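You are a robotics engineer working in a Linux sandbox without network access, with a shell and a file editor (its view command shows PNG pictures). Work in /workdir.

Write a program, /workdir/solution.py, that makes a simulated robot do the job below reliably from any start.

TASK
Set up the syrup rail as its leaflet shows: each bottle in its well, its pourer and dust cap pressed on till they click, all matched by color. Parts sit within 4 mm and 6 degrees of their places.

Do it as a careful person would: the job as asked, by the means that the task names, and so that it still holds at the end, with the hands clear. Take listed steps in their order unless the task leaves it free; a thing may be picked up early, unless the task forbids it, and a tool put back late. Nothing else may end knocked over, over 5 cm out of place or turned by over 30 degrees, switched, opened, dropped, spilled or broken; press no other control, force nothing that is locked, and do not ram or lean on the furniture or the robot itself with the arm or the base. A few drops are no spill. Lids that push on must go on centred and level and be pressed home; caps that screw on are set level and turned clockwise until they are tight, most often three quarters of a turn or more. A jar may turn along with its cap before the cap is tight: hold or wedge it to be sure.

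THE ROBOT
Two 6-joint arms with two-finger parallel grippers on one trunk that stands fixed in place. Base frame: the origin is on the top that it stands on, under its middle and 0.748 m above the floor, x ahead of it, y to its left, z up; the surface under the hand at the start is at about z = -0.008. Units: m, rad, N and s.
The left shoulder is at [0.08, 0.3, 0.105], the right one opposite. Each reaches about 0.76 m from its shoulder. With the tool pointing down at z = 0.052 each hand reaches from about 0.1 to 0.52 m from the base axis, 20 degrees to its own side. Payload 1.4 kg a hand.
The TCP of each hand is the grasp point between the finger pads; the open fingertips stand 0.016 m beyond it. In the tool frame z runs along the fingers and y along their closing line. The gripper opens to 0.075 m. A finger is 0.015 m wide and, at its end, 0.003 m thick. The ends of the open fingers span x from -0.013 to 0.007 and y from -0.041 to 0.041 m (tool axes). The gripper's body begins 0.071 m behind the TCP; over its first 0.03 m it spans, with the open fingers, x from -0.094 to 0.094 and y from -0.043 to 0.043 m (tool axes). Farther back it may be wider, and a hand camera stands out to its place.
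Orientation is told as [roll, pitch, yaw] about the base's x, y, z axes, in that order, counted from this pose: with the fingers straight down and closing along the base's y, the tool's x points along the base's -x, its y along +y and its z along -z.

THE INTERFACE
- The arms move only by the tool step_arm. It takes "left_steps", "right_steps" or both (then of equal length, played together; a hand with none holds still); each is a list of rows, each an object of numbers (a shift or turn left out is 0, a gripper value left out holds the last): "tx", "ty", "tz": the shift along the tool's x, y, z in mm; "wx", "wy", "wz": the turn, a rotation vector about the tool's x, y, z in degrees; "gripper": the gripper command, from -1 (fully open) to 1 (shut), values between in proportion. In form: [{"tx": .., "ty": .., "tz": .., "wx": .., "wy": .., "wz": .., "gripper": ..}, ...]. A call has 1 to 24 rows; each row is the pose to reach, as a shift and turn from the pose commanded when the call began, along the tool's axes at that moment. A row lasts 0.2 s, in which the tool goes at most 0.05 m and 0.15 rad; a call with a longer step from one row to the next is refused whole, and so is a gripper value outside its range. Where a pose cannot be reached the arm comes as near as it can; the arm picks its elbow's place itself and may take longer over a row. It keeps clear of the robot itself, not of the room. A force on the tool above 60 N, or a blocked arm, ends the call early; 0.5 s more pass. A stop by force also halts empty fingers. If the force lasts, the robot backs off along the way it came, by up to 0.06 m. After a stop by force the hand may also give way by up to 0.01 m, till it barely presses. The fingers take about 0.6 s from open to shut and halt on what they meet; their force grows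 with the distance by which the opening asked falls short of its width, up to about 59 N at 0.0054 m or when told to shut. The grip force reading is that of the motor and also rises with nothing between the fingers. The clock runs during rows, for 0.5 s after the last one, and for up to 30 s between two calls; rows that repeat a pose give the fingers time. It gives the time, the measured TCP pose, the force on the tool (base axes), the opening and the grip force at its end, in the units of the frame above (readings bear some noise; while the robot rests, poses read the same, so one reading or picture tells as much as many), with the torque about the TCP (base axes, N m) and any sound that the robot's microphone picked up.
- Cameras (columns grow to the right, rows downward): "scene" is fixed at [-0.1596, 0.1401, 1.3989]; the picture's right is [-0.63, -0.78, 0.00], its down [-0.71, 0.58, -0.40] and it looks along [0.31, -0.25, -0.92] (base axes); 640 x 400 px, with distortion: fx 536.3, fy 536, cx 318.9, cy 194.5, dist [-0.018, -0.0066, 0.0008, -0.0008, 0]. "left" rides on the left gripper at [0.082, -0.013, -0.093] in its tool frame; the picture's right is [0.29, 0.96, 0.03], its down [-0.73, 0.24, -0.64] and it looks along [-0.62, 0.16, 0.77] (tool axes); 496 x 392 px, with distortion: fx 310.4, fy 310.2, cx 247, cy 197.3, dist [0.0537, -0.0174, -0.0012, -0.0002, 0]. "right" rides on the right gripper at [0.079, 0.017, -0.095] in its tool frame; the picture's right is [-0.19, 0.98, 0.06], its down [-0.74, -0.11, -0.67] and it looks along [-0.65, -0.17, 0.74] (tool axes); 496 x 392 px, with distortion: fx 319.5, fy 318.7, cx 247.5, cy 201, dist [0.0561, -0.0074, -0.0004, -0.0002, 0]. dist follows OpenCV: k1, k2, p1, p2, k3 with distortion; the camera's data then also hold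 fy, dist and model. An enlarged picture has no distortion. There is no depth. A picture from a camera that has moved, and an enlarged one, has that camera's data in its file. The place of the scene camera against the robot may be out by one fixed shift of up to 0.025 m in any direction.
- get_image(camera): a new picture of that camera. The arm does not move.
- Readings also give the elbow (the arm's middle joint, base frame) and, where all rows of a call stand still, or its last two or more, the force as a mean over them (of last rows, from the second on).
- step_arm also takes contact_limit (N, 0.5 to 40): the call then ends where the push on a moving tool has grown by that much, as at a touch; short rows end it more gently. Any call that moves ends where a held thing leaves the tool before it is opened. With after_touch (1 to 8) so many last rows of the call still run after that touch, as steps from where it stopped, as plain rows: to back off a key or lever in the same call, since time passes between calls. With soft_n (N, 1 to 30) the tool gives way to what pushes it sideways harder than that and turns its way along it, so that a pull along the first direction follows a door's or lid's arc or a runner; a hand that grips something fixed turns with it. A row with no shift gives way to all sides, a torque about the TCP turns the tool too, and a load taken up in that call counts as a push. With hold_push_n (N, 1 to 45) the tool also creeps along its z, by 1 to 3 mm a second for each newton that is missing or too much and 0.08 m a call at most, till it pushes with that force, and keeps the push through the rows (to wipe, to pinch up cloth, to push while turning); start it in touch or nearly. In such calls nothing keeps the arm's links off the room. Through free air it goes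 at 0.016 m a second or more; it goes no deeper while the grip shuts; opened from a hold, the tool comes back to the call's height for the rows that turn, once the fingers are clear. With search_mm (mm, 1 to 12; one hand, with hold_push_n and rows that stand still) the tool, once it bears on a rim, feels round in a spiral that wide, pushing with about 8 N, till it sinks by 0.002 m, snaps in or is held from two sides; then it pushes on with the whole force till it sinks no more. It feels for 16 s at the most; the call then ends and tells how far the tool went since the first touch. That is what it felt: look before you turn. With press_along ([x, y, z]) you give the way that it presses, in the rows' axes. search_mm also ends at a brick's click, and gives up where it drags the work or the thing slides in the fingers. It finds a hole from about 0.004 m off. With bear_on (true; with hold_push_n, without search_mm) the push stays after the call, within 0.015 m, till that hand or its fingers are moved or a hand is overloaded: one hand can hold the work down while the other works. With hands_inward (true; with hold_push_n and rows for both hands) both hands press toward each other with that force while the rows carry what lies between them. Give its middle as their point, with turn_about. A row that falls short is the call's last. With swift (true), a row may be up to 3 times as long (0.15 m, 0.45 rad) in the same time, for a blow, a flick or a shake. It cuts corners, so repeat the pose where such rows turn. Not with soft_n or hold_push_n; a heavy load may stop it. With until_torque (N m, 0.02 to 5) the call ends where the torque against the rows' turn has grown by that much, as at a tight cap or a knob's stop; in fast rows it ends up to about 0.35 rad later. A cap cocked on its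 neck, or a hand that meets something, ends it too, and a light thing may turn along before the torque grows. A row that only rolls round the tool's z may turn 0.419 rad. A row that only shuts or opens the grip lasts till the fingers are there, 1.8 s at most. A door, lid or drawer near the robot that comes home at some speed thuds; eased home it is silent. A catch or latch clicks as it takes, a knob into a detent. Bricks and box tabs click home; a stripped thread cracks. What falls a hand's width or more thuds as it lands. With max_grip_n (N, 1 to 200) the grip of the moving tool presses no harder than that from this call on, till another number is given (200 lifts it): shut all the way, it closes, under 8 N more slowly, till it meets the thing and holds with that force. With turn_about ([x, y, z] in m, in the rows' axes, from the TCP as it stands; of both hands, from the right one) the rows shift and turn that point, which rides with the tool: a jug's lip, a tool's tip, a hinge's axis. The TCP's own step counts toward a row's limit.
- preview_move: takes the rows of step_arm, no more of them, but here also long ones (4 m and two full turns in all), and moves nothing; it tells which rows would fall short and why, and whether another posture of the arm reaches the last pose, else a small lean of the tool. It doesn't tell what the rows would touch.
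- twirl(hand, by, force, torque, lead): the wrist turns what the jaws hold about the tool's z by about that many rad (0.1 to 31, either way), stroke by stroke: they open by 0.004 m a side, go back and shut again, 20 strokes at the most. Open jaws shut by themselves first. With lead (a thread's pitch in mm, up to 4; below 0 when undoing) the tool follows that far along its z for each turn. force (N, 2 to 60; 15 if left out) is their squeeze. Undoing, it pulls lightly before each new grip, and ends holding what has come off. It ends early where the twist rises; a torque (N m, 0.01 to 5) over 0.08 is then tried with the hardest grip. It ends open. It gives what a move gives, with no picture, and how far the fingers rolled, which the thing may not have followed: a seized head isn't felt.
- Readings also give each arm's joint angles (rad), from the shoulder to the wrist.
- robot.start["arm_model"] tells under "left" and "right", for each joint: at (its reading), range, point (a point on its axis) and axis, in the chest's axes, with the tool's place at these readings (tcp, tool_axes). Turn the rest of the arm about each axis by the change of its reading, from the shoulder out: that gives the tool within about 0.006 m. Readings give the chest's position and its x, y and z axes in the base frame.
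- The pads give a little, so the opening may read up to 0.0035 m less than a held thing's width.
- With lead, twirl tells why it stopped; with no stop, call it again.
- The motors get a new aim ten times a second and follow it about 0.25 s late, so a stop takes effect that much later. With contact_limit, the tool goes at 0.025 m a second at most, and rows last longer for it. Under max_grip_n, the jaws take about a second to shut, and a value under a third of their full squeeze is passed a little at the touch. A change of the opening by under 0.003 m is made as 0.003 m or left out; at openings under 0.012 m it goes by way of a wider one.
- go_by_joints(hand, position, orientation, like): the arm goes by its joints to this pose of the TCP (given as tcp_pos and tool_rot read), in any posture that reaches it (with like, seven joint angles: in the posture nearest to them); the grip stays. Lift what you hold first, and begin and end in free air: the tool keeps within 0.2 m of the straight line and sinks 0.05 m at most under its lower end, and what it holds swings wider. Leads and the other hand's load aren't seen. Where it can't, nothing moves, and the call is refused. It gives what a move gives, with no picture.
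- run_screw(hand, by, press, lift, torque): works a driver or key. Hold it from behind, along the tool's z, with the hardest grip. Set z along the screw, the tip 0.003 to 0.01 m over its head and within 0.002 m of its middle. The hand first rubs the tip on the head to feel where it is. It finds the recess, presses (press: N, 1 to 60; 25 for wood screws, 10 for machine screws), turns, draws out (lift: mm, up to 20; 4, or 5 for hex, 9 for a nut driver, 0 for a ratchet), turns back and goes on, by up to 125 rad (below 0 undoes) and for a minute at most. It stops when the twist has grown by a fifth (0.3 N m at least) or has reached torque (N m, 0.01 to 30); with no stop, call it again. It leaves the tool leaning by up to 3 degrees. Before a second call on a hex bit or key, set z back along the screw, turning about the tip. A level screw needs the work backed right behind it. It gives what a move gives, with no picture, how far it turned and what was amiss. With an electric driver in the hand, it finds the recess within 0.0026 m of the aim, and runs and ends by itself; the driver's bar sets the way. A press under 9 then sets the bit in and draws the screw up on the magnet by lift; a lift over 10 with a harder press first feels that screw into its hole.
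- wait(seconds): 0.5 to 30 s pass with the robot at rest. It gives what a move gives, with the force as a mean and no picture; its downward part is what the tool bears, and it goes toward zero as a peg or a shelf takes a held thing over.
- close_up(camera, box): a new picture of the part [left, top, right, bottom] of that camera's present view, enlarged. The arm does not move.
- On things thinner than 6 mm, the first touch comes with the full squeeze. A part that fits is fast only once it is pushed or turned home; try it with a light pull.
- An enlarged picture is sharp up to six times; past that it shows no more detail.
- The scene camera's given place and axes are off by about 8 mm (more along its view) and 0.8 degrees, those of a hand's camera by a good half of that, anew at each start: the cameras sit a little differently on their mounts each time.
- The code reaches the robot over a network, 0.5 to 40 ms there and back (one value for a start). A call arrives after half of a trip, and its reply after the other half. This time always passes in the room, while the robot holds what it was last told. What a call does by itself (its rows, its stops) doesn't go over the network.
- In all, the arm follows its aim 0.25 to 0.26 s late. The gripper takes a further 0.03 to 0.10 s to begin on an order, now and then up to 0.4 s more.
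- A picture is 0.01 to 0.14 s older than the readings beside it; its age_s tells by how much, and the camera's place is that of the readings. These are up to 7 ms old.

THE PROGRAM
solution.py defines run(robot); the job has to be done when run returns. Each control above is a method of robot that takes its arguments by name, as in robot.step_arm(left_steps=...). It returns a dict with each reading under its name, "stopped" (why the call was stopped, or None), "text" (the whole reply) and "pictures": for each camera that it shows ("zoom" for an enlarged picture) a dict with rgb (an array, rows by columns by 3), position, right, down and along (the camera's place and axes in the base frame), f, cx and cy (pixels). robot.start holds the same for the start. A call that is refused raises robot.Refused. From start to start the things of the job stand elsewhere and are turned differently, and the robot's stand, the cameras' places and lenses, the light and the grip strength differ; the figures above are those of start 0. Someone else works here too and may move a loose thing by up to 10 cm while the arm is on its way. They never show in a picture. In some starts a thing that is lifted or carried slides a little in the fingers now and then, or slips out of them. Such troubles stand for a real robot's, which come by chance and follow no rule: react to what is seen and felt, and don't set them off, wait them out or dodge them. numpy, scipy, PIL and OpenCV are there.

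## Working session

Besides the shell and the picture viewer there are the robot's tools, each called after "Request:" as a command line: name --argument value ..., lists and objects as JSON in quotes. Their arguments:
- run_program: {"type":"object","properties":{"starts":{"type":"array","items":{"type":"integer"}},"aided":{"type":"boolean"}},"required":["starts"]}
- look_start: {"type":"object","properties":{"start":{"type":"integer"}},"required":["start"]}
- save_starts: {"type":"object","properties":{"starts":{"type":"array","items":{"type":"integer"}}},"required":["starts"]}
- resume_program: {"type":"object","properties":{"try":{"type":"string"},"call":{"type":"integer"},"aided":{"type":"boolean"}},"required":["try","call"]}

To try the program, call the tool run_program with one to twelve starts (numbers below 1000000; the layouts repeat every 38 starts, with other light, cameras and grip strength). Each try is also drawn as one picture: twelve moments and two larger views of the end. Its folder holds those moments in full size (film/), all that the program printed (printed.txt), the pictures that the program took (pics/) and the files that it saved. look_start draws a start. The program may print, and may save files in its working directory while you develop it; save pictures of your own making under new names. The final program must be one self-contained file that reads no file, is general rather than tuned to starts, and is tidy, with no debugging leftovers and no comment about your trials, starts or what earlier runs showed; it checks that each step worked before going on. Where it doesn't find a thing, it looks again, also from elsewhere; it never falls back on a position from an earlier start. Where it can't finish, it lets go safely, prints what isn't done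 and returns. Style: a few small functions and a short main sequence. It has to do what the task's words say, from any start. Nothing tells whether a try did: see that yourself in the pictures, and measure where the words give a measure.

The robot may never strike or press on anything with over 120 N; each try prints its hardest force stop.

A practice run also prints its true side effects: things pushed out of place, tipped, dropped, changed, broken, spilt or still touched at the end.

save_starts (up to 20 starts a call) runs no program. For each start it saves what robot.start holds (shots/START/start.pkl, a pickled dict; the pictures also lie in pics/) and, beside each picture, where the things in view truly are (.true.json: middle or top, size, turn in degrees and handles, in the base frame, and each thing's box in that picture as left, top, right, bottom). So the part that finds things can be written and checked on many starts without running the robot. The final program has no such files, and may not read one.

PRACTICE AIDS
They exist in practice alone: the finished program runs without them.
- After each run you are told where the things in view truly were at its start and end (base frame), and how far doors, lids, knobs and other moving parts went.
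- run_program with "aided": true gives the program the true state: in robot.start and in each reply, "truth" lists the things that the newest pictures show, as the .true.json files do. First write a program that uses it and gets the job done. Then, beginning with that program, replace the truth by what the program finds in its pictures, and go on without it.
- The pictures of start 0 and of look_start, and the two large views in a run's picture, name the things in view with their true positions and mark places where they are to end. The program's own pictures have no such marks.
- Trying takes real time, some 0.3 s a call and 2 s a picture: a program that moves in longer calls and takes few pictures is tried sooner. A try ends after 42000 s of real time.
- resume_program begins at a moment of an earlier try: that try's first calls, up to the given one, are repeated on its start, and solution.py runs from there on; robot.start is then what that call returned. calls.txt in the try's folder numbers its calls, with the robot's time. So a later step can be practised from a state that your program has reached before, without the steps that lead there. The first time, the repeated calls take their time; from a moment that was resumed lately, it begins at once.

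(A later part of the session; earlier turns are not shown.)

```bash
cd /workdir && cat src/kin.py src/arm.py
```

```text
import contextlib
import copy
import itertools
from collections import namedtuple

import cv2
import numpy as np
from scipy.sparse.csgraph import dijkstra
from scipy.spatial import ConvexHull
from scipy.spatial.transform import Rotation as Rot

UP = np.array([0.0, 0.0, 1.0])
SIDE = {"left": 1.0, "right": -1.0}
DOWN_POSE = np.diag([-1.0, 1.0, -1.0])
UPPER, FORE, FORE_BEND, WRIST = 0.264, 0.25224, 0.24017, 0.074
TCP_OFFSET = np.array([0.0440, 0.0, 0.1662])
Q_LOW = np.array([-2.583, -1.535, 0.035, -1.535, 0.035, -2.059])
Q_HIGH = np.array([3.019, 2.059, 3.054, 1.535, 3.106, 2.059])
SWING = np.array([0.5, 0.5, 0.4, 0.25, 0.18, 0.14])
RANDOM = np.random.default_rng(0)


def unit(v):
    v = np.asarray(v, float)
    return v / np.maximum(np.linalg.norm(v, axis=-1, keepdims=True), 1e-12)


def pose(R, p):
    T = np.zeros(np.broadcast_shapes(np.shape(R)[:-2], np.shape(p)[:-1]) + (4, 4))
    T[..., :3, :3], T[..., :3, 3], T[..., 3, 3] = R, p, 1.0
    return T


def chain(hand, q):
    """Tool pose, joint points and joint axes for (batches of) six joint angles."""
    q = np.asarray(q, float)
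    side = SIDE[hand]
    a = [q[..., i, None] for i in range(6)]
    out = np.cos(a[0]) * [1, 0, 0] - side * np.sin(a[0]) * [0, 1, 0]
    normal = np.cross(UP, out)
    lean = lambda t: np.sin(t) * out + np.cos(t) * UP
    base = np.array([0.06, 0.3 * side, 0.105]) + 0 * out
    shoulder = base + 0.02 * out
    elbow = shoulder + UPPER * lean(a[1])
    wrist = elbow + FORE * lean(a[1] + a[2] - FORE_BEND)
    link = lean(a[1] + a[2] + a[3])
    centre = wrist + WRIST * link
    x0 = np.cross(normal, link)
    z = np.sin(a[4]) * link - side * np.cos(a[4]) * normal
    x = np.cos(a[5]) * x0 - side * np.sin(a[5]) * np.cross(z, x0)
    R = np.stack([x, np.cross(z, x), z], -1)
    points = np.stack([base, shoulder, elbow, wrist, centre, centre], -2)
    axes = np.stack([-side * UP + 0 * out, normal, normal, normal, -side * x0, -side * z], -2)
    return pose(R, centre + R @ TCP_OFFSET), points, axes


def inverse(hand, T, zero_error=0.0):
    """Joint angles for (batches of) tool poses, and their margin to the limits (below 0: out of reach)."""
    side = SIDE[hand]
    x, z = T[..., :3, 0], T[..., :3, 2]
    centre = T[..., :3, 3] - T[..., :3, :3] @ TCP_OFFSET - [0.06, 0.3 * side, 0.105]
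    out = unit(centre * [1, 1, 0])
    normal = np.cross(UP, out)
    dot = lambda u, v: (u * v).sum(-1)
    link = unit(z - dot(z, normal)[..., None] * normal)
    wrist = centre - WRIST * link - 0.02 * out
    far = np.linalg.norm(wrist, axis=-1)
    bend = np.arccos(np.clip((far ** 2 - UPPER ** 2 - FORE ** 2) / (2 * UPPER * FORE), -1, 1))
    q2 = np.arctan2(dot(wrist, out), wrist[..., 2]) - np.arctan2(FORE * np.sin(bend), UPPER + FORE * np.cos(bend))
    q3 = bend + FORE_BEND
    q4 = (np.arctan2(dot(link, out), link[..., 2]) - q2 - q3 + np.pi) % (2 * np.pi) - np.pi
    x0 = np.cross(normal, link)
    q = np.stack([-side * np.arctan2(out[..., 1], out[..., 0]), q2, q3, q4,
                  np.arccos(np.clip(-side * dot(z, normal), -1, 1)),
                  np.arctan2(-side * dot(x, np.cross(z, x0)), dot(x, x0))], -1)
    return q, np.minimum(np.minimum(q - zero_error - Q_LOW, Q_HIGH - q + zero_error).min(-1), 0.5 * (bend - 0.2))


def jacobian(hand, q, point=None):
    """How a point that rides with the tool (the TCP unless given) moves with each joint."""
    T, points, axes = chain(hand, q)
    return np.cross(axes, (T[:3, 3] if point is None else point) - points).T


def read_pose(r, hand):
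    return pose(Rot.from_euler("xyz", r[hand + "_tool_rot"]).as_matrix() @ DOWN_POSE, r[hand + "_tcp_pos"])


def read_joints(r, hand):
    return np.delete(np.array(r[hand + "_joint angles"], float), 2)


# ---------------------------------------------------------------- solids and clearance

class Trouble(Exception):
    """A step that did not work."""


class Barred(Trouble):
    """The robot would not take a posture."""


class Lost(Trouble):
    """A thing is not where it was last seen."""


def twist(v):
    """Pose from a shift and a rotation vector."""
    v = np.asarray(v, float)
    return pose(Rot.from_rotvec(v[..., 3:]).as_matrix(), v[..., :3])


def shifted(T, by):
    return pose(T[..., :3, :3], T[..., :3, 3] + by)


def carry(T, points):
    """Points (n, 3) taken from the frame(s) T into its parent frame."""
    return points @ np.swapaxes(T[..., :3, :3], -1, -2) + T[..., None, :3, 3]


def frame(origin, z, toward=(0.8, 0.6, 0.001)):
    """Pose with the given z axis, whose x axis is as near as can be to `toward`."""
    z = unit(z)
    y = unit(np.cross(z, toward))
    return pose(np.stack(np.broadcast_arrays(np.cross(y, z), y, z), -1), origin)


def flat(x, y, z, yaw):
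    return twist([x, y, z, 0, 0, yaw])


class Solid:
    """A box (three half sizes) or a cylinder (radius, half height) about `middle` in the frame T."""

    def __init__(self, T, middle, half):
        self.R, self.middle, self.half = T[:3, :3], T[:3, :3] @ middle + T[:3, 3], np.array(half)
        self.radius = np.linalg.norm(half)

    def distance(self, points):
        p = (points - self.middle) @ self.R
        if len(self.half) == 2:
            p = np.stack([np.hypot(p[..., 0], p[..., 1]), p[..., 2]], -1)
        d = np.abs(p) - self.half
        return np.sqrt((np.maximum(d, 0) ** 2).sum(-1)) + np.minimum(d.max(-1), 0)


class Hull:
    """The convex solid around some corners."""

    def __init__(self, corners):
        self.planes = np.unique(ConvexHull(corners).equations.round(7), axis=0)
        self.middle, self.radius = np.mean(corners, 0), np.inf

    def distance(self, points):
        return (points @ self.planes[:, :3].T + self.planes[:, 3]).max(-1)

    def hides(self, eye, points):
        closing = (points - eye) @ self.planes[:, :3].T + 1e-15
        cut = -(self.planes[:, :3] @ eye + self.planes[:, 3]) / closing
        return np.where(closing < 0, cut, 0).max(-1) < np.where(closing > 0, cut, 1).min(-1)


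def rod(a, b, radius):
    return Solid(frame((a + b) / 2, b - a), [0, 0, 0], [radius, np.linalg.norm(b - a) / 2 + 0.8 * radius])


# A finger's sections: z, least x, greatest x and thickness (tool axes).
FINGER = np.array([[0.016, -0.005, 0.0065, 0.003], [-0.010, -0.030, 0.007, 0.008],
                   [-0.035, -0.057, 0.007, 0.017], [-0.054, -0.095, 0.007, 0.024]])


def hand_balls(width, mount):
    """Balls (x, y, z, radius in tool axes) that fill the fingers, the gripper's body and its camera."""
    balls = []
    for z in (0.0145, 0.009, 0.002, -0.007, -0.018, -0.032, -0.046, -0.062):
        low, high, thick = (np.interp(-z, -FINGER[:, 0], column) for column in FINGER.T[1:])
        balls += [[x, side * (width + thick) / 2, z, thick / 2] for side in (-1, 1)
                  for x in np.linspace(low + thick / 2, high - thick / 2, 3 + (z < 0.005))]
    balls += [[x, y, -0.076, 0.022] for x in (-0.078, -0.044, -0.01) for y in (-0.028, 0, 0.028)]
    lens = mount[:3, 3] - 0.012 * mount[:3, 2]
    balls += [[*lens, 0.023]] + [[*p, 0.012] for p in np.linspace(lens, [-0.02, 0, -0.13], 6)[1:-1]]
    return np.array(balls + [[-0.044, 0, z, 0.037] for z in (-0.12, -0.15, -0.18)])


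def hand_blocks(width, margin):
    """Corners of convex blocks that cover the fingers and the palm (tool axes)."""
    grown = FINGER + margin * np.array([1, -1, 1, 1])
    blocks = [[[x, side * (width / 2 + y), z] for z, low, high, thick in grown[i:i + 2] for x in (low, high) for y in (0, thick)]
              for side in (-1, 1) for i in range(len(FINGER) - 1)]
    return np.array(blocks + [list(itertools.product((-0.1, -0.003), (-0.07, 0.07), (-0.056, -0.075)))])


# ---------------------------------------------------------------- pictures

class Picture:
    """An undistorted picture with its camera's pose."""

    def __init__(self, data, T):
        self.rgb, self.f, self.centre, self.T = data["rgb"], data["f"], np.array([data["cx"], data["cy"]]), T
        self.blocks = []

    def without(self, block):
        """The same picture, less what a block covers."""
        masked = copy.copy(self)
        masked.blocks = self.blocks + [block]
        return masked

    def pixels(self, points):
        p = (points - self.T[:3, 3]) @ self.T[:3, :3]
        return self.f * p[..., :2] / np.maximum(p[..., 2:], 1e-4) + self.centre

    def rays(self, pixels):
        d = (np.asarray(pixels, float) - self.centre) / self.f
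        return unit(np.concatenate([d, np.ones_like(d[..., :1])], -1)) @ self.T[:3, :3].T


def camera_pose(data):
    return pose(Rot.from_matrix(np.array([data["right"], data["down"], data["along"]]).T).as_matrix(), data["position"])


def sample(image, pixels):
    """Values of an image at an (n, m, 2) array of pixel places."""
    return cv2.remap(image, np.clip(pixels, -9, 9999).astype(np.float32), None, cv2.INTER_LINEAR)


# ---------------------------------------------------------------- one arm

PARK = np.array([-0.5, -0.6, 1.9, 1.0, 1.57, 0.0])
STIFFNESS = np.array([80.0, 80.0, 80.0, 10.0, 10.0, 10.0])
GIVE = np.array([0.0008, 0.0045, 0.002])
FRICTION = np.array([0.006, 0.011, 0.017, 0.017, 0.009, 0.008])


def between(joints, link, shares):
    """Points along one link of the arm, from the joint points (n, 6, 3)."""
    return joints[:, link, None] + np.array(shares)[:, None] * (joints[:, link + 1, None] - joints[:, link, None])


def weight_torques(hand, q):
    """Rough torque of the arm's own weight about each joint."""
    T, P, axes = chain(hand, q)
    x, z = T[..., :3, 0], T[..., :3, 2]
    masses = [(1.2, 2, (P[..., 1, :] + P[..., 2, :]) / 2), (1.0, 3, (P[..., 2, :] + P[..., 3, :]) / 2),
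              (0.4, 4, P[..., 4, :]), (1.0, 6, P[..., 4, :] + 0.06 * z + 0.012 * x)]
    return sum((np.cross(at[..., None, :] - P, -9.81 * kg * UP) * axes).sum(-1) * (np.arange(6) < joints)
               for kg, joints, at in masses)


class Arm:
    """Moves one arm in true joint angles, which differ from the motors' readings by a calibrated error."""

    def __init__(self, robot, name, room):
        self.robot, self.name, self.room = robot, name, room
        self.lens = robot.start["pictures"][name]
        self.command = np.delete(robot.start["arm_model"][name]["at"], 2)
        self.told_mount = np.linalg.inv(chain(name, self.command)[0]) @ camera_pose(self.lens)
        self.mount = self.told_mount
        self.zero_error, self.give, self.drag = np.zeros(6), GIVE, np.outer([-1, 1], FRICTION)
        self.held, self.shunned, self.clicked = None, [], False
        self.note(robot.start)
        self.reset_command()

    def note(self, reply):
        """Take the joint angles from a reply, sharpened by the finer reading of the tool's place."""
        q = read_joints(reply, self.name)
        J = jacobian(self.name, q)
        miss = np.array(reply[self.name + "_tcp_pos"]) - chain(self.name, q)[0][:3, 3]
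        self.reading = q + J.T @ np.linalg.solve(J @ J.T + 0.03 * np.eye(3), miss)
        self.width = reply[self.name + "_width"]
        self.clicked |= any(line.startswith("heard") and ("snap" in line or "click" in line) for line in reply["text"].splitlines())
        self.reply = reply

    def error(self, q, command):
        """True joint angles less the read ones: a zero error, and bending and play under the load."""
        load = weight_torques(self.name, q) - STIFFNESS * (command - q)
        return self.zero_error + np.repeat(self.give[:2], 3) * load + self.give[2] * np.tanh(load / 0.2)

    @property
    def q(self):
        return self.reading + self.error(self.reading, self.command)

    @property
    def T(self):
        return chain(self.name, self.q)[0]

    def solve(self, T):
        return inverse(self.name, T, self.zero_error)

    def reset_command(self):
        """Command the place where the arm is, so that the commanded pose is known again."""
        self.command = np.clip(self.reading, Q_LOW + 0.005, Q_HIGH - 0.005)
        T = chain(self.name, self.command)[0]
        angles = Rot.from_matrix(T[:3, :3] @ DOWN_POSE).as_euler("xyz")
        self.note(self.robot.go_by_joints(hand=self.name, position=T[:3, 3].tolist(), orientation=angles.tolist(),
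                                          like=np.insert(self.command, 2, 0).tolist()))

    def rows(self, aims):
        """The motors' aims (n, 6) as rows of steps."""
        steps = np.linalg.inv(chain(self.name, self.command)[0]) @ chain(self.name, aims)[0]
        numbers = np.c_[steps[:, :3, 3] * 1000, Rot.from_matrix(steps[:, :3, :3]).as_rotvec(degrees=True)]
        return {self.name + "_steps": [dict(zip(("tx", "ty", "tz", "wx", "wy", "wz"), row)) for row in numbers.tolist()]}

    def allows(self, T):
        """Ask the robot whether it would take a pose; if not, the posture is shunned."""
        q = self.solve(T)[0]
        barred = "no clear posture" in self.robot.preview_move(**self.rows(q[None] - self.zero_error))["text"]
        self.shunned += [q] * barred
        return not barred

    def play(self, path, lead):
        """Send true joint angles as rows, with the motors' aims ahead of them by `lead`."""
        rough = path - self.zero_error
        aims = np.clip(path - self.error(rough, rough + lead) + lead, Q_LOW + 0.005, Q_HIGH - 0.005)
        for part in np.array_split(np.arange(len(aims)), (len(aims) + 23) // 24):
            try:
                self.note(self.robot.step_arm(**self.rows(aims[part]), swift=True))
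                self.command = aims[part[-1]]
                stopped = self.reply["stopped"]
                barred = "out of reach" in self.reply["text"] or np.abs(self.q - path[part[-1]]).max() > 0.2
            except self.robot.Refused:
                stopped, barred = None, True
            if stopped or barred:
                log("STOP", stopped, self.reading, aims[part[-1]])
                self.reset_command()
                raise Trouble(f"the {self.name} arm was {stopped}") if stopped else Barred(f"the {self.name} arm fell short")

    def set_grip(self, width, **options):
        rows = [{"gripper": float(np.clip(1 - 2 * width / 0.075, -1, 1))}]
        self.note(self.robot.step_arm(**{self.name + "_steps": rows}, **options))

    def solids(self):
        T, P, _ = chain(self.name, self.q)
        return [rod(P[0] - 0.08 * UP, P[0], 0.055), rod(P[1], P[2], 0.05), rod(P[2], P[3], 0.065),
                rod(P[3], P[4], 0.08), Solid(T, [0.005, 0, -0.07], [0.105, 0.065, 0.09])]

    def clearance(self, q, width=None, skip=()):
        """Least distance of the arm and its load from everything else, for joint angles (n, 6).

        With a width, the hand is taken to be empty and opened so far."""
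        T, P, axes = chain(self.name, q)
        balls = hand_balls(self.width if width is None else width, self.mount)
        if width is None and self.held:
            balls = np.r_[self.held.balls(), balls]
        motor = P[:, 4] + 0.06 * SIDE[self.name] * axes[:, 4]
        points = np.concatenate([carry(T, balls[:, :3]), between(P, 2, [0, 0.25, 0.5, 0.75, 1]), motor[:, None]], 1)
        radii = np.r_[balls[:, 3], 0.05, 0.04, 0.035, 0.035, 0.04, 0.04]
        low, high = points.min(0) - radii[:, None], points.max(0) + radii[:, None]
        gaps = []
        for solid in self.room.solids(self, skip):
            near = np.linalg.norm(np.clip(solid.middle, low, high) - solid.middle, axis=1) < solid.radius + 0.05
            gaps.append((solid.distance(points[:, near]) - radii[near]).min(1, initial=0.05))
        gaps += [0.5 * (np.linalg.norm((q - bad) * SWING, axis=1) - 0.05) for bad in self.shunned]
        return np.min(gaps + [self.own_clearance(q, balls[:-3])], 0)

    def own_clearance(self, q, balls):
        """Least distance of balls that ride with the tool from the arm's own base and links."""
        T, P, _ = chain(self.name, q)
        own = np.concatenate([P[:, :1] - 0.06 * UP, between(P, 1, [0, 0.2, 0.4, 0.6, 0.8, 1]), between(P, 2, [0.3, 0.55])], 1)
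        radii = balls[:, 3, None] + np.r_[0.058, 0.056, [0.044] * 7]
        return (np.linalg.norm(carry(T, balls[:, :3])[:, :, None] - own[:, None], axis=-1) - radii).min((1, 2))

    def route(self, goal):
        """Corners of a free way in joint space, from a lazily checked graph of random postures."""
        ends = np.array([self.q, goal])
        least = self.clearance(ends) - 0.002

        def free(q, room):
            return self.clearance(q) > np.minimum((least + 5 * room * np.abs(q[:, None] - ends) @ SWING).min(1), room)

        def passable(a, b, room):
            return free(np.linspace(a, b, 3 + int(np.abs(b - a) @ SWING / 0.012)), room).all()

        if passable(*ends, 0.025):
            return ends
        for room, spread in itertools.product((0.025, 0.016, 0.008), (0.15, 0.3, 0.6)):
            q = ends[0] + np.clip(RANDOM.uniform(-0.4, 1.4, (400, 1)), 0, 1) * (goal - ends[0])
            q = np.clip(q + spread * RANDOM.normal([0, -0.5, -0.5, 0, 0, 0], 1, (400, 6)), Q_LOW + 0.25, Q_HIGH - 0.25)
            q[:, 2] = np.maximum(q[:, 2], 0.6)
            T = chain(self.name, ends)[0][:, None]
            away = RANDOM.uniform(0, 0.1, (2, 30, 1)) * UP - RANDOM.uniform(0, 0.1, (2, 30, 1)) * T[..., :3, 2]
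            exits, margin = self.solve(shifted(T, away + RANDOM.normal(0, 0.05 * spread, away.shape)).reshape(-1, 4, 4))
            nodes = np.r_[ends, RANDOM.permutation(exits[(margin > 0.03) & free(exits, room)])[:20], q[free(q, room + 0.005)][:35]]
            cost = np.linalg.norm((nodes[:, None] - nodes) * SWING, axis=-1) + 0.03
            checked = set()
            for _ in range(200):
                before = dijkstra(cost, indices=1, return_predecessors=True)[1]
                if before[0] < 0:
                    break
                way = [0]
                while way[-1] != 1:
                    way.append(before[way[-1]])
                legs = set(zip(way, way[1:]))
                for a, b in legs - checked:
                    cost[a, b] = cost[b, a] = cost[a, b] * passable(nodes[a], nodes[b], room)
                if all(cost[leg] for leg in legs):
                    return nodes[way]
                checked |= legs
        raise Trouble(f"the {self.name} arm has no free way")

    def paced(self, q, speed):
        """Rows along a finely given path, eased at both ends."""
        T = chain(self.name, q)[0]
        steps = np.linalg.inv(T[:-1]) @ T[1:]
        rows = np.max([np.linalg.norm(steps[:, :3, 3], axis=1) / (0.2 * speed), np.abs(np.diff(q, axis=0)).max(1) / 0.22,
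                       Rot.from_matrix(steps[:, :3, :3]).magnitude() / 0.26], 0)
        clock = np.r_[0, np.cumsum(rows + 1e-9)]
        pace = np.r_[0.5, np.ones(int(clock[-1])), 0.5]
        times = np.cumsum(pace) / pace.sum() * clock[-1]
        return np.stack([np.interp(times, clock, joint) for joint in q.T], 1)

    def travel(self, a, b):
        """Go from one posture to another, creeping where it is narrow."""
        q = np.linspace(a, b, 40)
        wide = np.flatnonzero(self.clearance(q) > 0.02)
        first, last = wide[[0, -1]] if len(wide) > 4 else (39, 39)
        if first > 0:
            self.creep(self.paced(q[:first + 1], 0.05), free=False)
        if last > first:
            self.play(self.paced(q[first:last + 1], 0.17 if self.held else 0.25), self.drag.mean(0))
        if last < 39:
            self.creep(self.paced(q[last:], 0.05), free=False)

    def go(self, goal):
        """Travel to joint angles by a free way, and by another if the robot bars that one."""
        for _ in range(3):
            corners = self.route(goal)
            try:
                for a, b in zip(corners, corners[1:]):
                    self.travel(a, b)
                return
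            except Barred:
                if np.abs(self.q - b).max() > 0.2:
                    self.shunned.append(self.q + 0.2 * unit(b - self.q))
        raise Barred(f"the {self.name} arm does not get there")

    def rest(self, seconds=0.5):
        self.note(self.robot.wait(seconds=seconds))

    def feel_friction(self):
        """Rock the joints, with the tool nearly still, to learn how far each aim must lead to move its joint either way."""
        q, middle = self.q, self.drag.mean(0)
        sways = np.array(list(itertools.product((1, -1), repeat=6))) * (FRICTION + 0.014)
        sway = sways[np.argmin(np.linalg.norm(np.sign(sways) @ jacobian(self.name, q).T, axis=1))]
        leads = []
        for lead in (middle + sway, middle - sway):
            self.play(np.tile(q, (3, 1)), lead)
            leads.append(self.command - self.reading)
        self.drag = np.mean(leads, 0) + np.outer([-1, 1], (np.ptp(leads, axis=0) + np.ptp(self.drag, axis=0)) / 4)

    def creep(self, path, free=True):
        """Follow joint angles exactly, leading each joint by its friction, which is learnt anew in free air."""
        path = np.r_[[self.q], path]
        moving = np.ptp(path, axis=0) * np.maximum(np.linalg.norm(jacobian(self.name, self.q), axis=0), 0.1) > 0.0004
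        forward = np.diff(path, axis=0) > 0
        lead = np.where(moving, np.where(forward, self.drag[1], self.drag[0]), self.drag.mean(0))
        self.play(np.r_[path, path[[-1, -1]]], np.r_[lead[:1], lead, lead[[-1, -1]]])
        if free:
            self.drag[forward[-1] * 1, np.arange(6)] += 0.5 * moving * (self.command - self.reading - lead[-1])

    def glide(self, T, speed=0.025, free=True):
        """Creep to a pose in a straight line."""
        step = np.linalg.inv(self.T) @ T
        way = np.r_[step[:3, 3], Rot.from_matrix(step[:3, :3]).as_rotvec()]
        q, margin = self.solve(self.T @ twist(np.linspace(0 * way, way, 20)))
        if margin.min() < -0.03:
            raise Trouble(f"the {self.name} arm cannot reach")
        self.creep(self.paced(q, speed), free)

    def look(self, target=None, radius=None, margin=0.0015):
        """A picture of the hand's camera: all that it sees, or enlarged about a target."""
        size = np.array(self.lens["rgb"].shape[1::-1])
        box = np.r_[0, 0, size]
        if target is not None:
            whole = Picture(self.lens, self.T @ self.mount)
            half = np.clip(whole.f * radius / np.linalg.norm(target - whole.T[:3, 3]), 33, size[1] / 2) * size / size[1]
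            middle = np.clip(whole.pixels(target), half, size - half)
            box = np.r_[middle - half, middle + half]
        data = self.robot.close_up(camera=self.name, box=np.round(box).astype(int).tolist())["pictures"]["zoom"]
        reading = inverse(self.name, camera_pose(data) @ np.linalg.inv(self.told_mount))[0]
        picture = Picture(data, chain(self.name, reading + self.error(reading, self.command))[0] @ self.mount)
        picture.hand, picture.reading, picture.command, picture.width = self.name, reading, self.command, self.width
        picture.blocks = [Hull(carry(picture.T @ np.linalg.inv(self.mount), block)) for block in hand_blocks(self.width, margin)]
        return picture

    def sees(self, q, points):
        """Which points (k, 3) the camera sees past its own hand in each posture (n, 6)."""
        own = Picture({**self.lens, "f": 1.1 * self.lens["f"]}, self.mount)
        own.blocks = [Hull(block) for block in hand_blocks(self.width, 0.004)]
        local = carry(np.linalg.inv(chain(self.name, q)[0]), points).reshape(-1, 3)
        return in_sight(own, local, [self.held] if self.held else []).reshape(len(q), len(points))

    def viewpoints(self, points, near, far, skip=(), around=None):
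        """Random free postures that face some points, the ways from those to the camera, and the share seen of them."""
        target = points.mean(0)
        back = unit(RANDOM.normal(size=(12000, 3)) + 0.7 * UP)
        sight = frame(np.zeros(3), RANDOM.uniform([-0.45, -0.42, 1], [0.45, -0.1, 1], back.shape))
        cameras = frame(target + back * RANDOM.uniform(near, far, (len(back), 1)), -back, RANDOM.normal(size=back.shape))
        T = cameras @ np.linalg.inv(self.mount @ sight)
        if around is not None:
            T = np.r_[chain(self.name, around + RANDOM.normal(size=(600, 6)) * RANDOM.uniform(0.02, 0.07, (600, 1)) / SWING)[0], T]
        q, margin = self.solve(T)
        q = q[(margin > 0.08) & (strain(q) < 1)][:900]
        q = np.r_[[PARK], q]
        q = q[np.r_[True, self.clearance(q)[1:] > 0.028]]
        ways = (chain(self.name, q)[0] @ self.mount)[:, :3, 3] - target
        lines = (points[::4] + target)[:, None, None] / 2 + np.geomspace(0.06, 0.9, 14)[:, None, None] * ways
        gap = np.min([solid.distance(lines).min(1) for solid in self.room.solids(self, skip)], 0)
        return q, ways, self.sees(q, points).mean(1) * np.clip(0.5 + gap / 0.006, 0.1, 1).mean(0)


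def strain(q):
    """How near postures come to those in which the arm is inexact: folded back, stretched, or with the wrist in line."""
    return (((-0.5 - q[..., 1]) / 0.5).clip(0) ** 2 + ((0.85 - q[..., 2]) / 0.35).clip(0) ** 2
            + ((0.65 - np.sin(q[..., 4])) / 0.27).clip(0) ** 2 + ((np.abs(q[..., 0]) - 1.7) / 0.4).clip(0) ** 2)
```

```bash
cd /workdir && cat src/job.py
```

```text
# ---------------------------------------------------------------- looking closely

def two_views(arm, part, heights, near, skip, around=None):
    """Two postures, some way apart, that show a stretch of a part well; the second is the nearer to `around`."""
    q, ways, share = arm.viewpoints(part.span(*heights), near, 1.8 * near, skip, around)
    sideways = np.linalg.norm(np.cross(unit(ways), part.T[:3, 2]), axis=1)
    merit = 6 * share + 3 * sideways.clip(0, 0.6) + unit(ways)[:, 2].clip(0, 0.8) - strain(q) - np.linalg.norm(ways, axis=1) / near
    second = np.argmax(merit - (0 if around is None else 2 * np.linalg.norm(q - around, axis=1)))
    apart = np.arccos((unit(ways) @ unit(ways[second])).clip(-1, 1))
    return q[[np.argmax(merit - ((apart - 0.7) / 0.3) ** 2 - 0.6 * np.linalg.norm(q - q[second], axis=1)), second]]


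def inspect(room, arm, name):
    """Look closely at a loose part and at what lies around it; follow it if it has been moved."""
    for _ in range(3):
        part, close, wide = room.things[name], [], []
        height, _, length = BAND[part.kind]
        for q in two_views(arm, part, (-0.015 + 0.04 * part.upright, length + 0.015), 0.14 + 0.5 * length, (name,)):
            arm.go(q)
            arm.rest(0.8)
            close.append(arm.look(part.point(length / 2), 0.6 * length + 0.02))
            wide.append(arm.look(margin=0.004).without(room.leaflet))
        found, score = recognise(part.kind, part.colour, part.size, part.point(height), close)
        show("inspect", close, part, found, score)
        if score > 0.1 and np.linalg.norm(found.point(height) - part.point(height)) < 0.025:
            room.put(found)
            refit_neighbours(room, found, wide)
            room.level(found)
            return found
        moved = [other for other in loose_parts(room, wide, part.colour) if other.name == name]
        if not moved:
            break
        room.put(moved[0])
    room.doubted.append(part)
    raise Lost(f"the {name} is not where it was")


def refit_neighbours(room, part, pictures):
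    """Note anew where the things stand that are close to a part."""
    middle = part.point(BAND[part.kind][0])
    for thing in list(room.things.values()):
        if thing is part or (thing.kind, thing.colour) in room.placed or min(s.distance(middle) for s in thing.solids()) > 0.1:
            continue
        if thing.kind == "board":
            found, score = fit(thing, pictures, (0.008, 0.006, 0.004, 0.002, 0.002), (0.01, 0.01, 0.005, 0, 0, 0.03, 0))
        elif thing.kind in BAND and all(in_sight(p, thing.span(0, BAND[thing.kind][2])).mean() > 0.7 for p in pictures):
            found, score = recognise(thing.kind, thing.colour, thing.size, thing.point(BAND[thing.kind][0]), pictures)
        else:
            continue
        if score > 0.15:
            room.put(found)


def as_far(found, before, picture, height):
    """A part found in one picture, which tells its distance badly: that stays nearly as before, unless the part has moved."""
    ray, moved = unit(found.point(height) - picture.T[:3, 3]), found.point(height) - before.point(height)
    doubt = max(0.9 - np.sum(np.cross(moved, ray) ** 2) / 0.006 ** 2, 0)
    return found.at(shifted(found.T, -doubt * (moved @ ray) * ray))


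def see_held(arm):
    """Note how the part sits between the fingers, also if it has slid or swung there."""
    part = arm.held.at(arm.T @ arm.held.T)
    length = BAND[part.kind][2]
    picture = arm.look(part.point(length / 2), 0.55 * length + 0.012)
    found, score = part, 0.0
    for swing, slip in itertools.product((0, -0.3, 0.3), (0, -0.008, 0.008)):
        guess = part.at(arm.T @ twist([0, 0, 0, 0, swing, 0]) @ arm.held.T @ twist([0, 0, slip, 0, 0, 0]))
        match = fit(guess, [picture], np.geomspace(0.006, 0.0008, 6), (0.0005, 0.004, 0.008, 0.2, 0.02, 0, 0))
        found, score = max((found, score), match, key=lambda pair: pair[1])
        if score > 0.28:
            break
    found = as_far(found, part, picture, BAND[part.kind][0])
    show("held", [picture], part, found, score)
    if score < 0.13:
        raise Trouble(f"the {part.name} does not sit well in the fingers")
    arm.held = found.at(arm.mount @ np.linalg.inv(picture.T) @ found.T)


# ---------------------------------------------------------------- taking a part and setting it down

SQUEEZE = {"bottle": 200, "pourer": 200, "cap": 30}


def nudge(arm, T, within=0.0007, free=True):
    """Glide to a pose, and again while the readings tell that the tool is a little off; gives how far off it stays."""
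    for _ in range(3):
        arm.glide(T, free=free)
        off = np.linalg.norm(arm.T[:3, 3] - T[:3, 3])
        if off > 0.002: log("  nudge", free, off * 1000, (arm.q - arm.solve(T)[0]) * 1000, arm.reading, (arm.drag.ravel() * 1000).round())
        if off < within or off > 0.007 and not free:
            break
    return off


def see_ahead(room, arm, part):
    """A part as it is seen before the open fingers, unless the rail hides it."""
    length = BAND[part.kind][2]
    picture = arm.look(part.point(length / 2), 0.55 * length + 0.014).without(room.rail_block())
    if in_sight(picture, part.span(0, length)).mean() < 0.3:
        return part
    found, score = locate(part, [picture], 0.008, (0.03, 0.03, 0))
    show("hover", [picture], part, found, score)
    if score < 0.16:
        raise (Lost if (part.kind, part.colour) in room.placed else Trouble)(f"the {part.name} is not under the hand")
    return found


def withdraw(arm, part):
    """Open the fingers a little and draw them off a part."""
    arm.set_grip(arm.width + 2 * PLAY + 0.002)
    arm.glide(back_off(arm.T, STAND_OFF[part.kind]), 0.04, free=False)


def grasp(room, move, part):
    """Close in on a part by sight and grip it."""
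    arm, grip, stand_off = move.arm, np.linalg.inv(part.T) @ move.start, STAND_OFF[part.kind]
    arm.set_grip(opening(part, move.hold))
    arm.go(arm.solve(back_off(move.start, stand_off))[0])
    arm.clicked = False
    arm.feel_friction()
    for share in (0.9, 0.55):
        arm.glide(back_off(part.T @ grip, share * stand_off))
        part = see_ahead(room, arm, part)
    off = nudge(arm, part.T @ grip, 0.0015, free=False)
    log("at grip", (np.linalg.inv(arm.T) @ part.T @ grip)[:3, 3] * 1000)
    if off < 0.004:
        arm.set_grip(0, max_grip_n=200 if (part.kind, part.colour) in room.placed else SQUEEZE[part.kind])
    log("width", arm.width * 1000, move.hold.width * part.size * 1000, arm.reply[arm.name + "_finger_force"])
    if not -0.0042 < arm.width - move.hold.width * part.size < 0.002:
        arm.set_grip(opening(part, move.hold))
        arm.glide(back_off(arm.T, stand_off), free=False)
        arm.shunned.append(arm.solve(move.start)[0])
        raise Trouble(f"the fingers missed the {part.name}")
    held = np.linalg.inv(arm.T) @ part.T
    arm.held = room.things.pop(part.name).at(frame(held[:3, 3] * [1, 0, 1], held[:3, 2] * [1, 0, 1], [0, 1, 0]))


def lift(arm):
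    """Raise a part that was just gripped: straight up if it stands, else also away from what is near."""
    aside = 0.0 if arm.held.at(arm.T @ arm.held.T).upright else 0.015
    ways = np.r_[[0.04 * UP], 0.04 * UP + aside * TURNS[::4, :3, 0]]
    q, margin = arm.solve(shifted(arm.T, np.r_[0.3 * ways, ways]))
    merit = np.minimum(arm.clearance(q), np.minimum(margin, 0.008)).reshape(2, -1).sum(0)
    arm.glide(shifted(arm.T, ways[np.argmax(merit + 0.003 * (np.arange(len(ways)) == 0))]), free=False)
    see_held(arm)


def let_go(room, arm):
    part, arm.held = arm.held.at(arm.T @ arm.held.T), None
    room.put(part)
    withdraw(arm, part)


def set_down(room, arm, T):
    """Lower the held part to a pose of the tool and on until it rests, and let go."""
    arm.go(arm.solve(shifted(T, 0.035 * UP))[0])
    arm.feel_friction()
    for height in np.arange(0.004, -0.02, -0.005):
        arm.glide(shifted(T, height * UP), free=False)
        if arm.T[2, 3] - T[2, 3] - height > 0.0035:
            break
    log("set down", height, (arm.T[2, 3] - T[2, 3]) * 1000)
    let_go(room, arm)


def bringing(arm, goal, like):
    """The tool's pose, turned as nearly as can be like another, that has the held part at a goal."""
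    return frame(goal.T[:3, 3], goal.T[:3, 2], like[:3, :3] @ arm.held.T[:3, 0]) @ np.linalg.inv(arm.held.T)


def put_aside(room, arm, taken):
    """After a trouble, set the held part down on bare table, or else where it was taken; note if it has fallen."""
    for _ in range(4):
        try:
            arm.rest(1.0)
            if not arm.held or arm.width < 0.003:
                break
            arm.glide(shifted(arm.T, 0.01 * UP), free=False)
            places = [(*placing(arm, laid, False), tight) for laid, tight in resting_places(room, arm.held, [arm], 16)]
            set_down(room, arm, min(places + [(4.0, taken, 0.0)], key=lambda place: place[0] + place[2])[1])
        except Trouble as trouble:
            log("ASIDE", trouble)
    if arm.held:
        arm.held, room.surveyed = None, False


# ---------------------------------------------------------------- seating a part

BELOW = {"pourer": "bottle", "cap": "pourer"}
# Shifts in mm, away from the camera and across its view, at which an opening is felt for.
# A cap gets only the small ones, since it could pass beside the spout.
TRIES = [(0, 0), (2.5, 0), (-2.5, 0), (0, 2), (0, -2), (5, 0), (-5, 0), (3, -2.5), (-3, 2.5), (3, 2.5), (-3, -2.5), (7.5, 0), (-7.5, 0)]


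def see_rail(room, arm, seat, around):
    """Look from two sides at what is to take the held part, and note where the rail is now."""
    rail, pictures = room.things["rail"], []
    below = room.seat(BELOW[seat.kind], seat.colour) if seat.kind in BELOW else rail
    heights = {"bottle": (0.03, 0.045), "pourer": (-0.055, 0.03), "cap": (-0.035, 0.035)}[seat.kind]
    for q in two_views(arm, seat, heights, 0.19, ("rail", f"{seat.colour} bottle", below.name), around):
        arm.go(q)
        arm.rest(0.8)
        pictures.append(arm.look(seat.point(np.mean(heights)), 0.08).without(arm.held.at(arm.T @ arm.held.T)))
    others = [thing for thing in (room.seat(*part) for part in room.placed) if thing.colour != seat.colour]
    found, score = locate(below, pictures, 0.014, (0, 0, 0.03), others)
    show("rail", pictures, below, found, score)
    if score < 0.14:
        raise Lost("the rail is not where it was")
    room.put(found if below is rail else rail.at(shifted(rail.T, found.T[:3, 3] - below.T[:3, 3])))


def aim(room, arm, like):
    """The tool's pose that has the held part home, from a look at it and at the part that is to take it."""
    see_held(arm)
    kind, colour = arm.held.kind, arm.held.colour
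    if kind in BELOW:
        below = room.seat(BELOW[kind], colour)
        picture = arm.look(room.seat(kind, colour).point(0.005), 0.045).without(arm.held.at(arm.T @ arm.held.T))
        found, score = locate(below, [picture], 0.006)
        found = as_far(found, below, picture, BAND[below.kind][2])
        show("aim", [picture], below, found, score)
        if score < 0.1:
            raise Lost(f"the {below.name} is not under the {kind}")
        room.put(room.things["rail"].at(shifted(room.things["rail"].T, found.T[:3, 3] - below.T[:3, 3])))
    return bringing(arm, room.seat(kind, colour), like)


def push(arm, q, forces):
    """Bear on the held part with a force (base axes) for each row, by aiming the soft joints beyond their posture."""
    give = jacobian(arm.name, q, (chain(arm.name, q)[0] @ arm.held.T)[:3, 3]) / STIFFNESS
    arm.play(np.tile(q, (len(forces), 1)), arm.drag.mean(0) + forces @ give)


def press(arm, forces, sway):
    """Push the held part straight down, harder by steps and with a sideways sway, until it clicks."""
    q, before = arm.q, 0.0
    with contextlib.suppress(Trouble):
        for force in itertools.takewhile(lambda _: not arm.clicked, forces):
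            rise = np.linspace(-before * UP, -force * UP, 2 + int((force - before) / 3))
            push(arm, q, np.r_[rise, sway * TURNS[:35:7, :3, 0] - force * UP, rise[-1:]])
            log("  pressed", force, arm.reply[arm.name + "_force"], (arm.T[:3, 3] - chain(arm.name, q)[0][:3, 3]) * 1000)
            before = force
        push(arm, arm.q, np.linspace(-before * UP, -0.5 * UP, 7))


def shove(arm, forces):
    """Brief pushes, which may be harder than the arm can keep up, until the held part clicks."""
    q = arm.q
    for force in itertools.takewhile(lambda _: not arm.clicked, forces):
        with contextlib.suppress(Trouble):
            push(arm, q, -force * np.outer([0.1, 0.2, 0.45, 0.75, 1, 1, 0.7, 0.35, 0.1, 0.05, 0.01], UP))
        log("  pressed", force + 100)


def press_home(room, arm, by_all_means):
    """Press the held part on until it clicks, and let go; a bottle just stands in its well."""
    part, limit = (arm.held.kind, arm.held.colour), firmest(arm, arm.T)
    room.placed.add(part), room.entered.add(part)
    try:
        if part[0] in BELOW:
            press(arm, np.r_[np.arange(9, limit - 1, 4), limit], 1.5)
            shove(arm, np.arange(limit + 4, min(1.9 * limit, HARDEST + 4), 4) if by_all_means else [])
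        log("  after", gap(arm))
        let_go(room, arm)
    finally:
        room.put(room.seat(*part))
        if arm.clicked or part[0] not in BELOW:
            room.done.add(part)


def enter(arm, home, depth):
    """Lower the held part into its opening, trying round about where it lands on the rim; tells whether it went in."""
    toward = frame(UP, UP, home[:3, 2] - home[:3, 0])[:3, :2] / 1000
    for offset in TRIES[:5 if arm.held.kind == "cap" else None]:
        nudge(arm, shifted(home, toward @ offset + (depth + 0.005) * UP))
        log("  above", np.array(offset), (arm.T[:3, 3] - home[:3, 3] - depth * UP) * 1000, gap(arm))
        arm.glide(shifted(home, toward @ offset + (depth - 0.016) * UP), free=False)
        log("  down", (arm.T[:3, 3] - home[:3, 3] - depth * UP) * 1000, gap(arm))
        if arm.T[2, 3] - home[2, 3] > depth - 0.007:
            press(arm, [3.0], 2.5)
            log("  swayed", (arm.T[:3, 3] - home[:3, 3] - depth * UP) * 1000, gap(arm))
        if arm.T[2, 3] - home[2, 3] < depth - 0.007:
            arm.glide(shifted(arm.T, (home[2, 3] - arm.T[2, 3] - 0.004) * UP), free=False)
            press(arm, [4.0], 1.5)
            log("  lowered", (arm.T[:3, 3] - home[:3, 3]) * 1000, gap(arm))
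            if arm.clicked or -0.0075 < arm.T[2, 3] - home[2, 3] < 0.009:
                return True
        arm.glide(shifted(arm.T, (home[2, 3] - arm.T[2, 3] + depth + 0.008) * UP), free=False)
    return False


def seat_part(room, arm):
    """Bring the held part over its seat, put it in and press it home."""
    part = arm.held.kind, arm.held.colour
    depth = (MOUTH[part[0]] - SEAT[part[0]]) * arm.held.size
    cost, like = placing(arm, room.seat(*part), True)
    if cost > 15:
        raise Trouble(f"the {arm.held.name} is held askew")
    over = lambda: arm.solve(shifted(bringing(arm, room.seat(*part), like), (depth + 0.016) * UP))[0]
    for _ in range(2):
        see_rail(room, arm, room.seat(*part), over())
        arm.go(over())
        arm.feel_friction()
        arm.glide(shifted(aim(room, arm, like), (depth + 0.007) * UP))
        if enter(arm, aim(room, arm, like), depth):
            break
    else:
        arm.shunned.append(arm.solve(like)[0])
        raise Trouble(f"the {arm.held.name} does not go in")
    press_home(room, arm, by_all_means=False)


# ---------------------------------------------------------------- the job

def press_again(room, part):
    """Grip a part that is in its seat but has not clicked from farther above, and press it harder."""
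    move = choose(room, plan_press, part)
    grasp(room, move, part)
    press_home(room, move.arm, by_all_means=True)
    move.arm.shunned.append(move.arm.solve(move.start)[0])


def advance(room, part):
    """Make the next move of a loose part."""
    arm = plan(room, part).arm
    room.work_with(arm)
    part = inspect(room, arm, part.name)
    move = choose(room, plan, part)
    grasp(room, move, part)
    taken = move.arm.T
    try:
        lift(move.arm)
        if move.goal:
            set_down(room, move.arm, bringing(move.arm, move.goal, move.end))
        else:
            seat_part(room, move.arm)
    except Trouble:
        put_aside(room, move.arm, taken)
        raise


def install(room, kind):
    """Seat all four parts of a kind, each time trying the one that has given the least trouble."""
    troubles, shunned = {colour: 0.0 for colour in COLOURS if kind not in BELOW or (BELOW[kind], colour) in room.placed}, {}
    while troubles:
        colour = min(troubles, key=lambda c: int(troubles[c]))
        name = f"{colour} {kind}"
        for arm in room.arms.values():
            arm.shunned = shunned.setdefault((arm, colour), [])
        try:
            if not room.surveyed or name not in room.things:
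                survey(room)
            if name not in room.things:
                raise Trouble(f"the {name} was not found")
            (press_again if (kind, colour) in room.placed else advance)(room, room.things[name])
            troubles[colour] += 0.3
        except Trouble as trouble:
            log("TROUBLE", trouble)
            room.surveyed &= not isinstance(trouble, Lost)
            troubles[colour] += 1
        if (kind, colour) in room.done or troubles[colour] > 8:
            del troubles[colour]


def run(robot):
    room = DEBUG["room"] = Room(robot)
    try:
        raise_arms(room)
        learn_arms(room)
        for kind in BAND:
            install(room, kind)
    except Trouble as trouble:
        print("Not finished:", trouble)
    for kind, colour in itertools.product(BAND, COLOURS):
        if (kind, colour) not in room.done:
            print(f"Not finished: the {colour} {kind} is not home.")
    room.work_with(None)
    finish(room)
```

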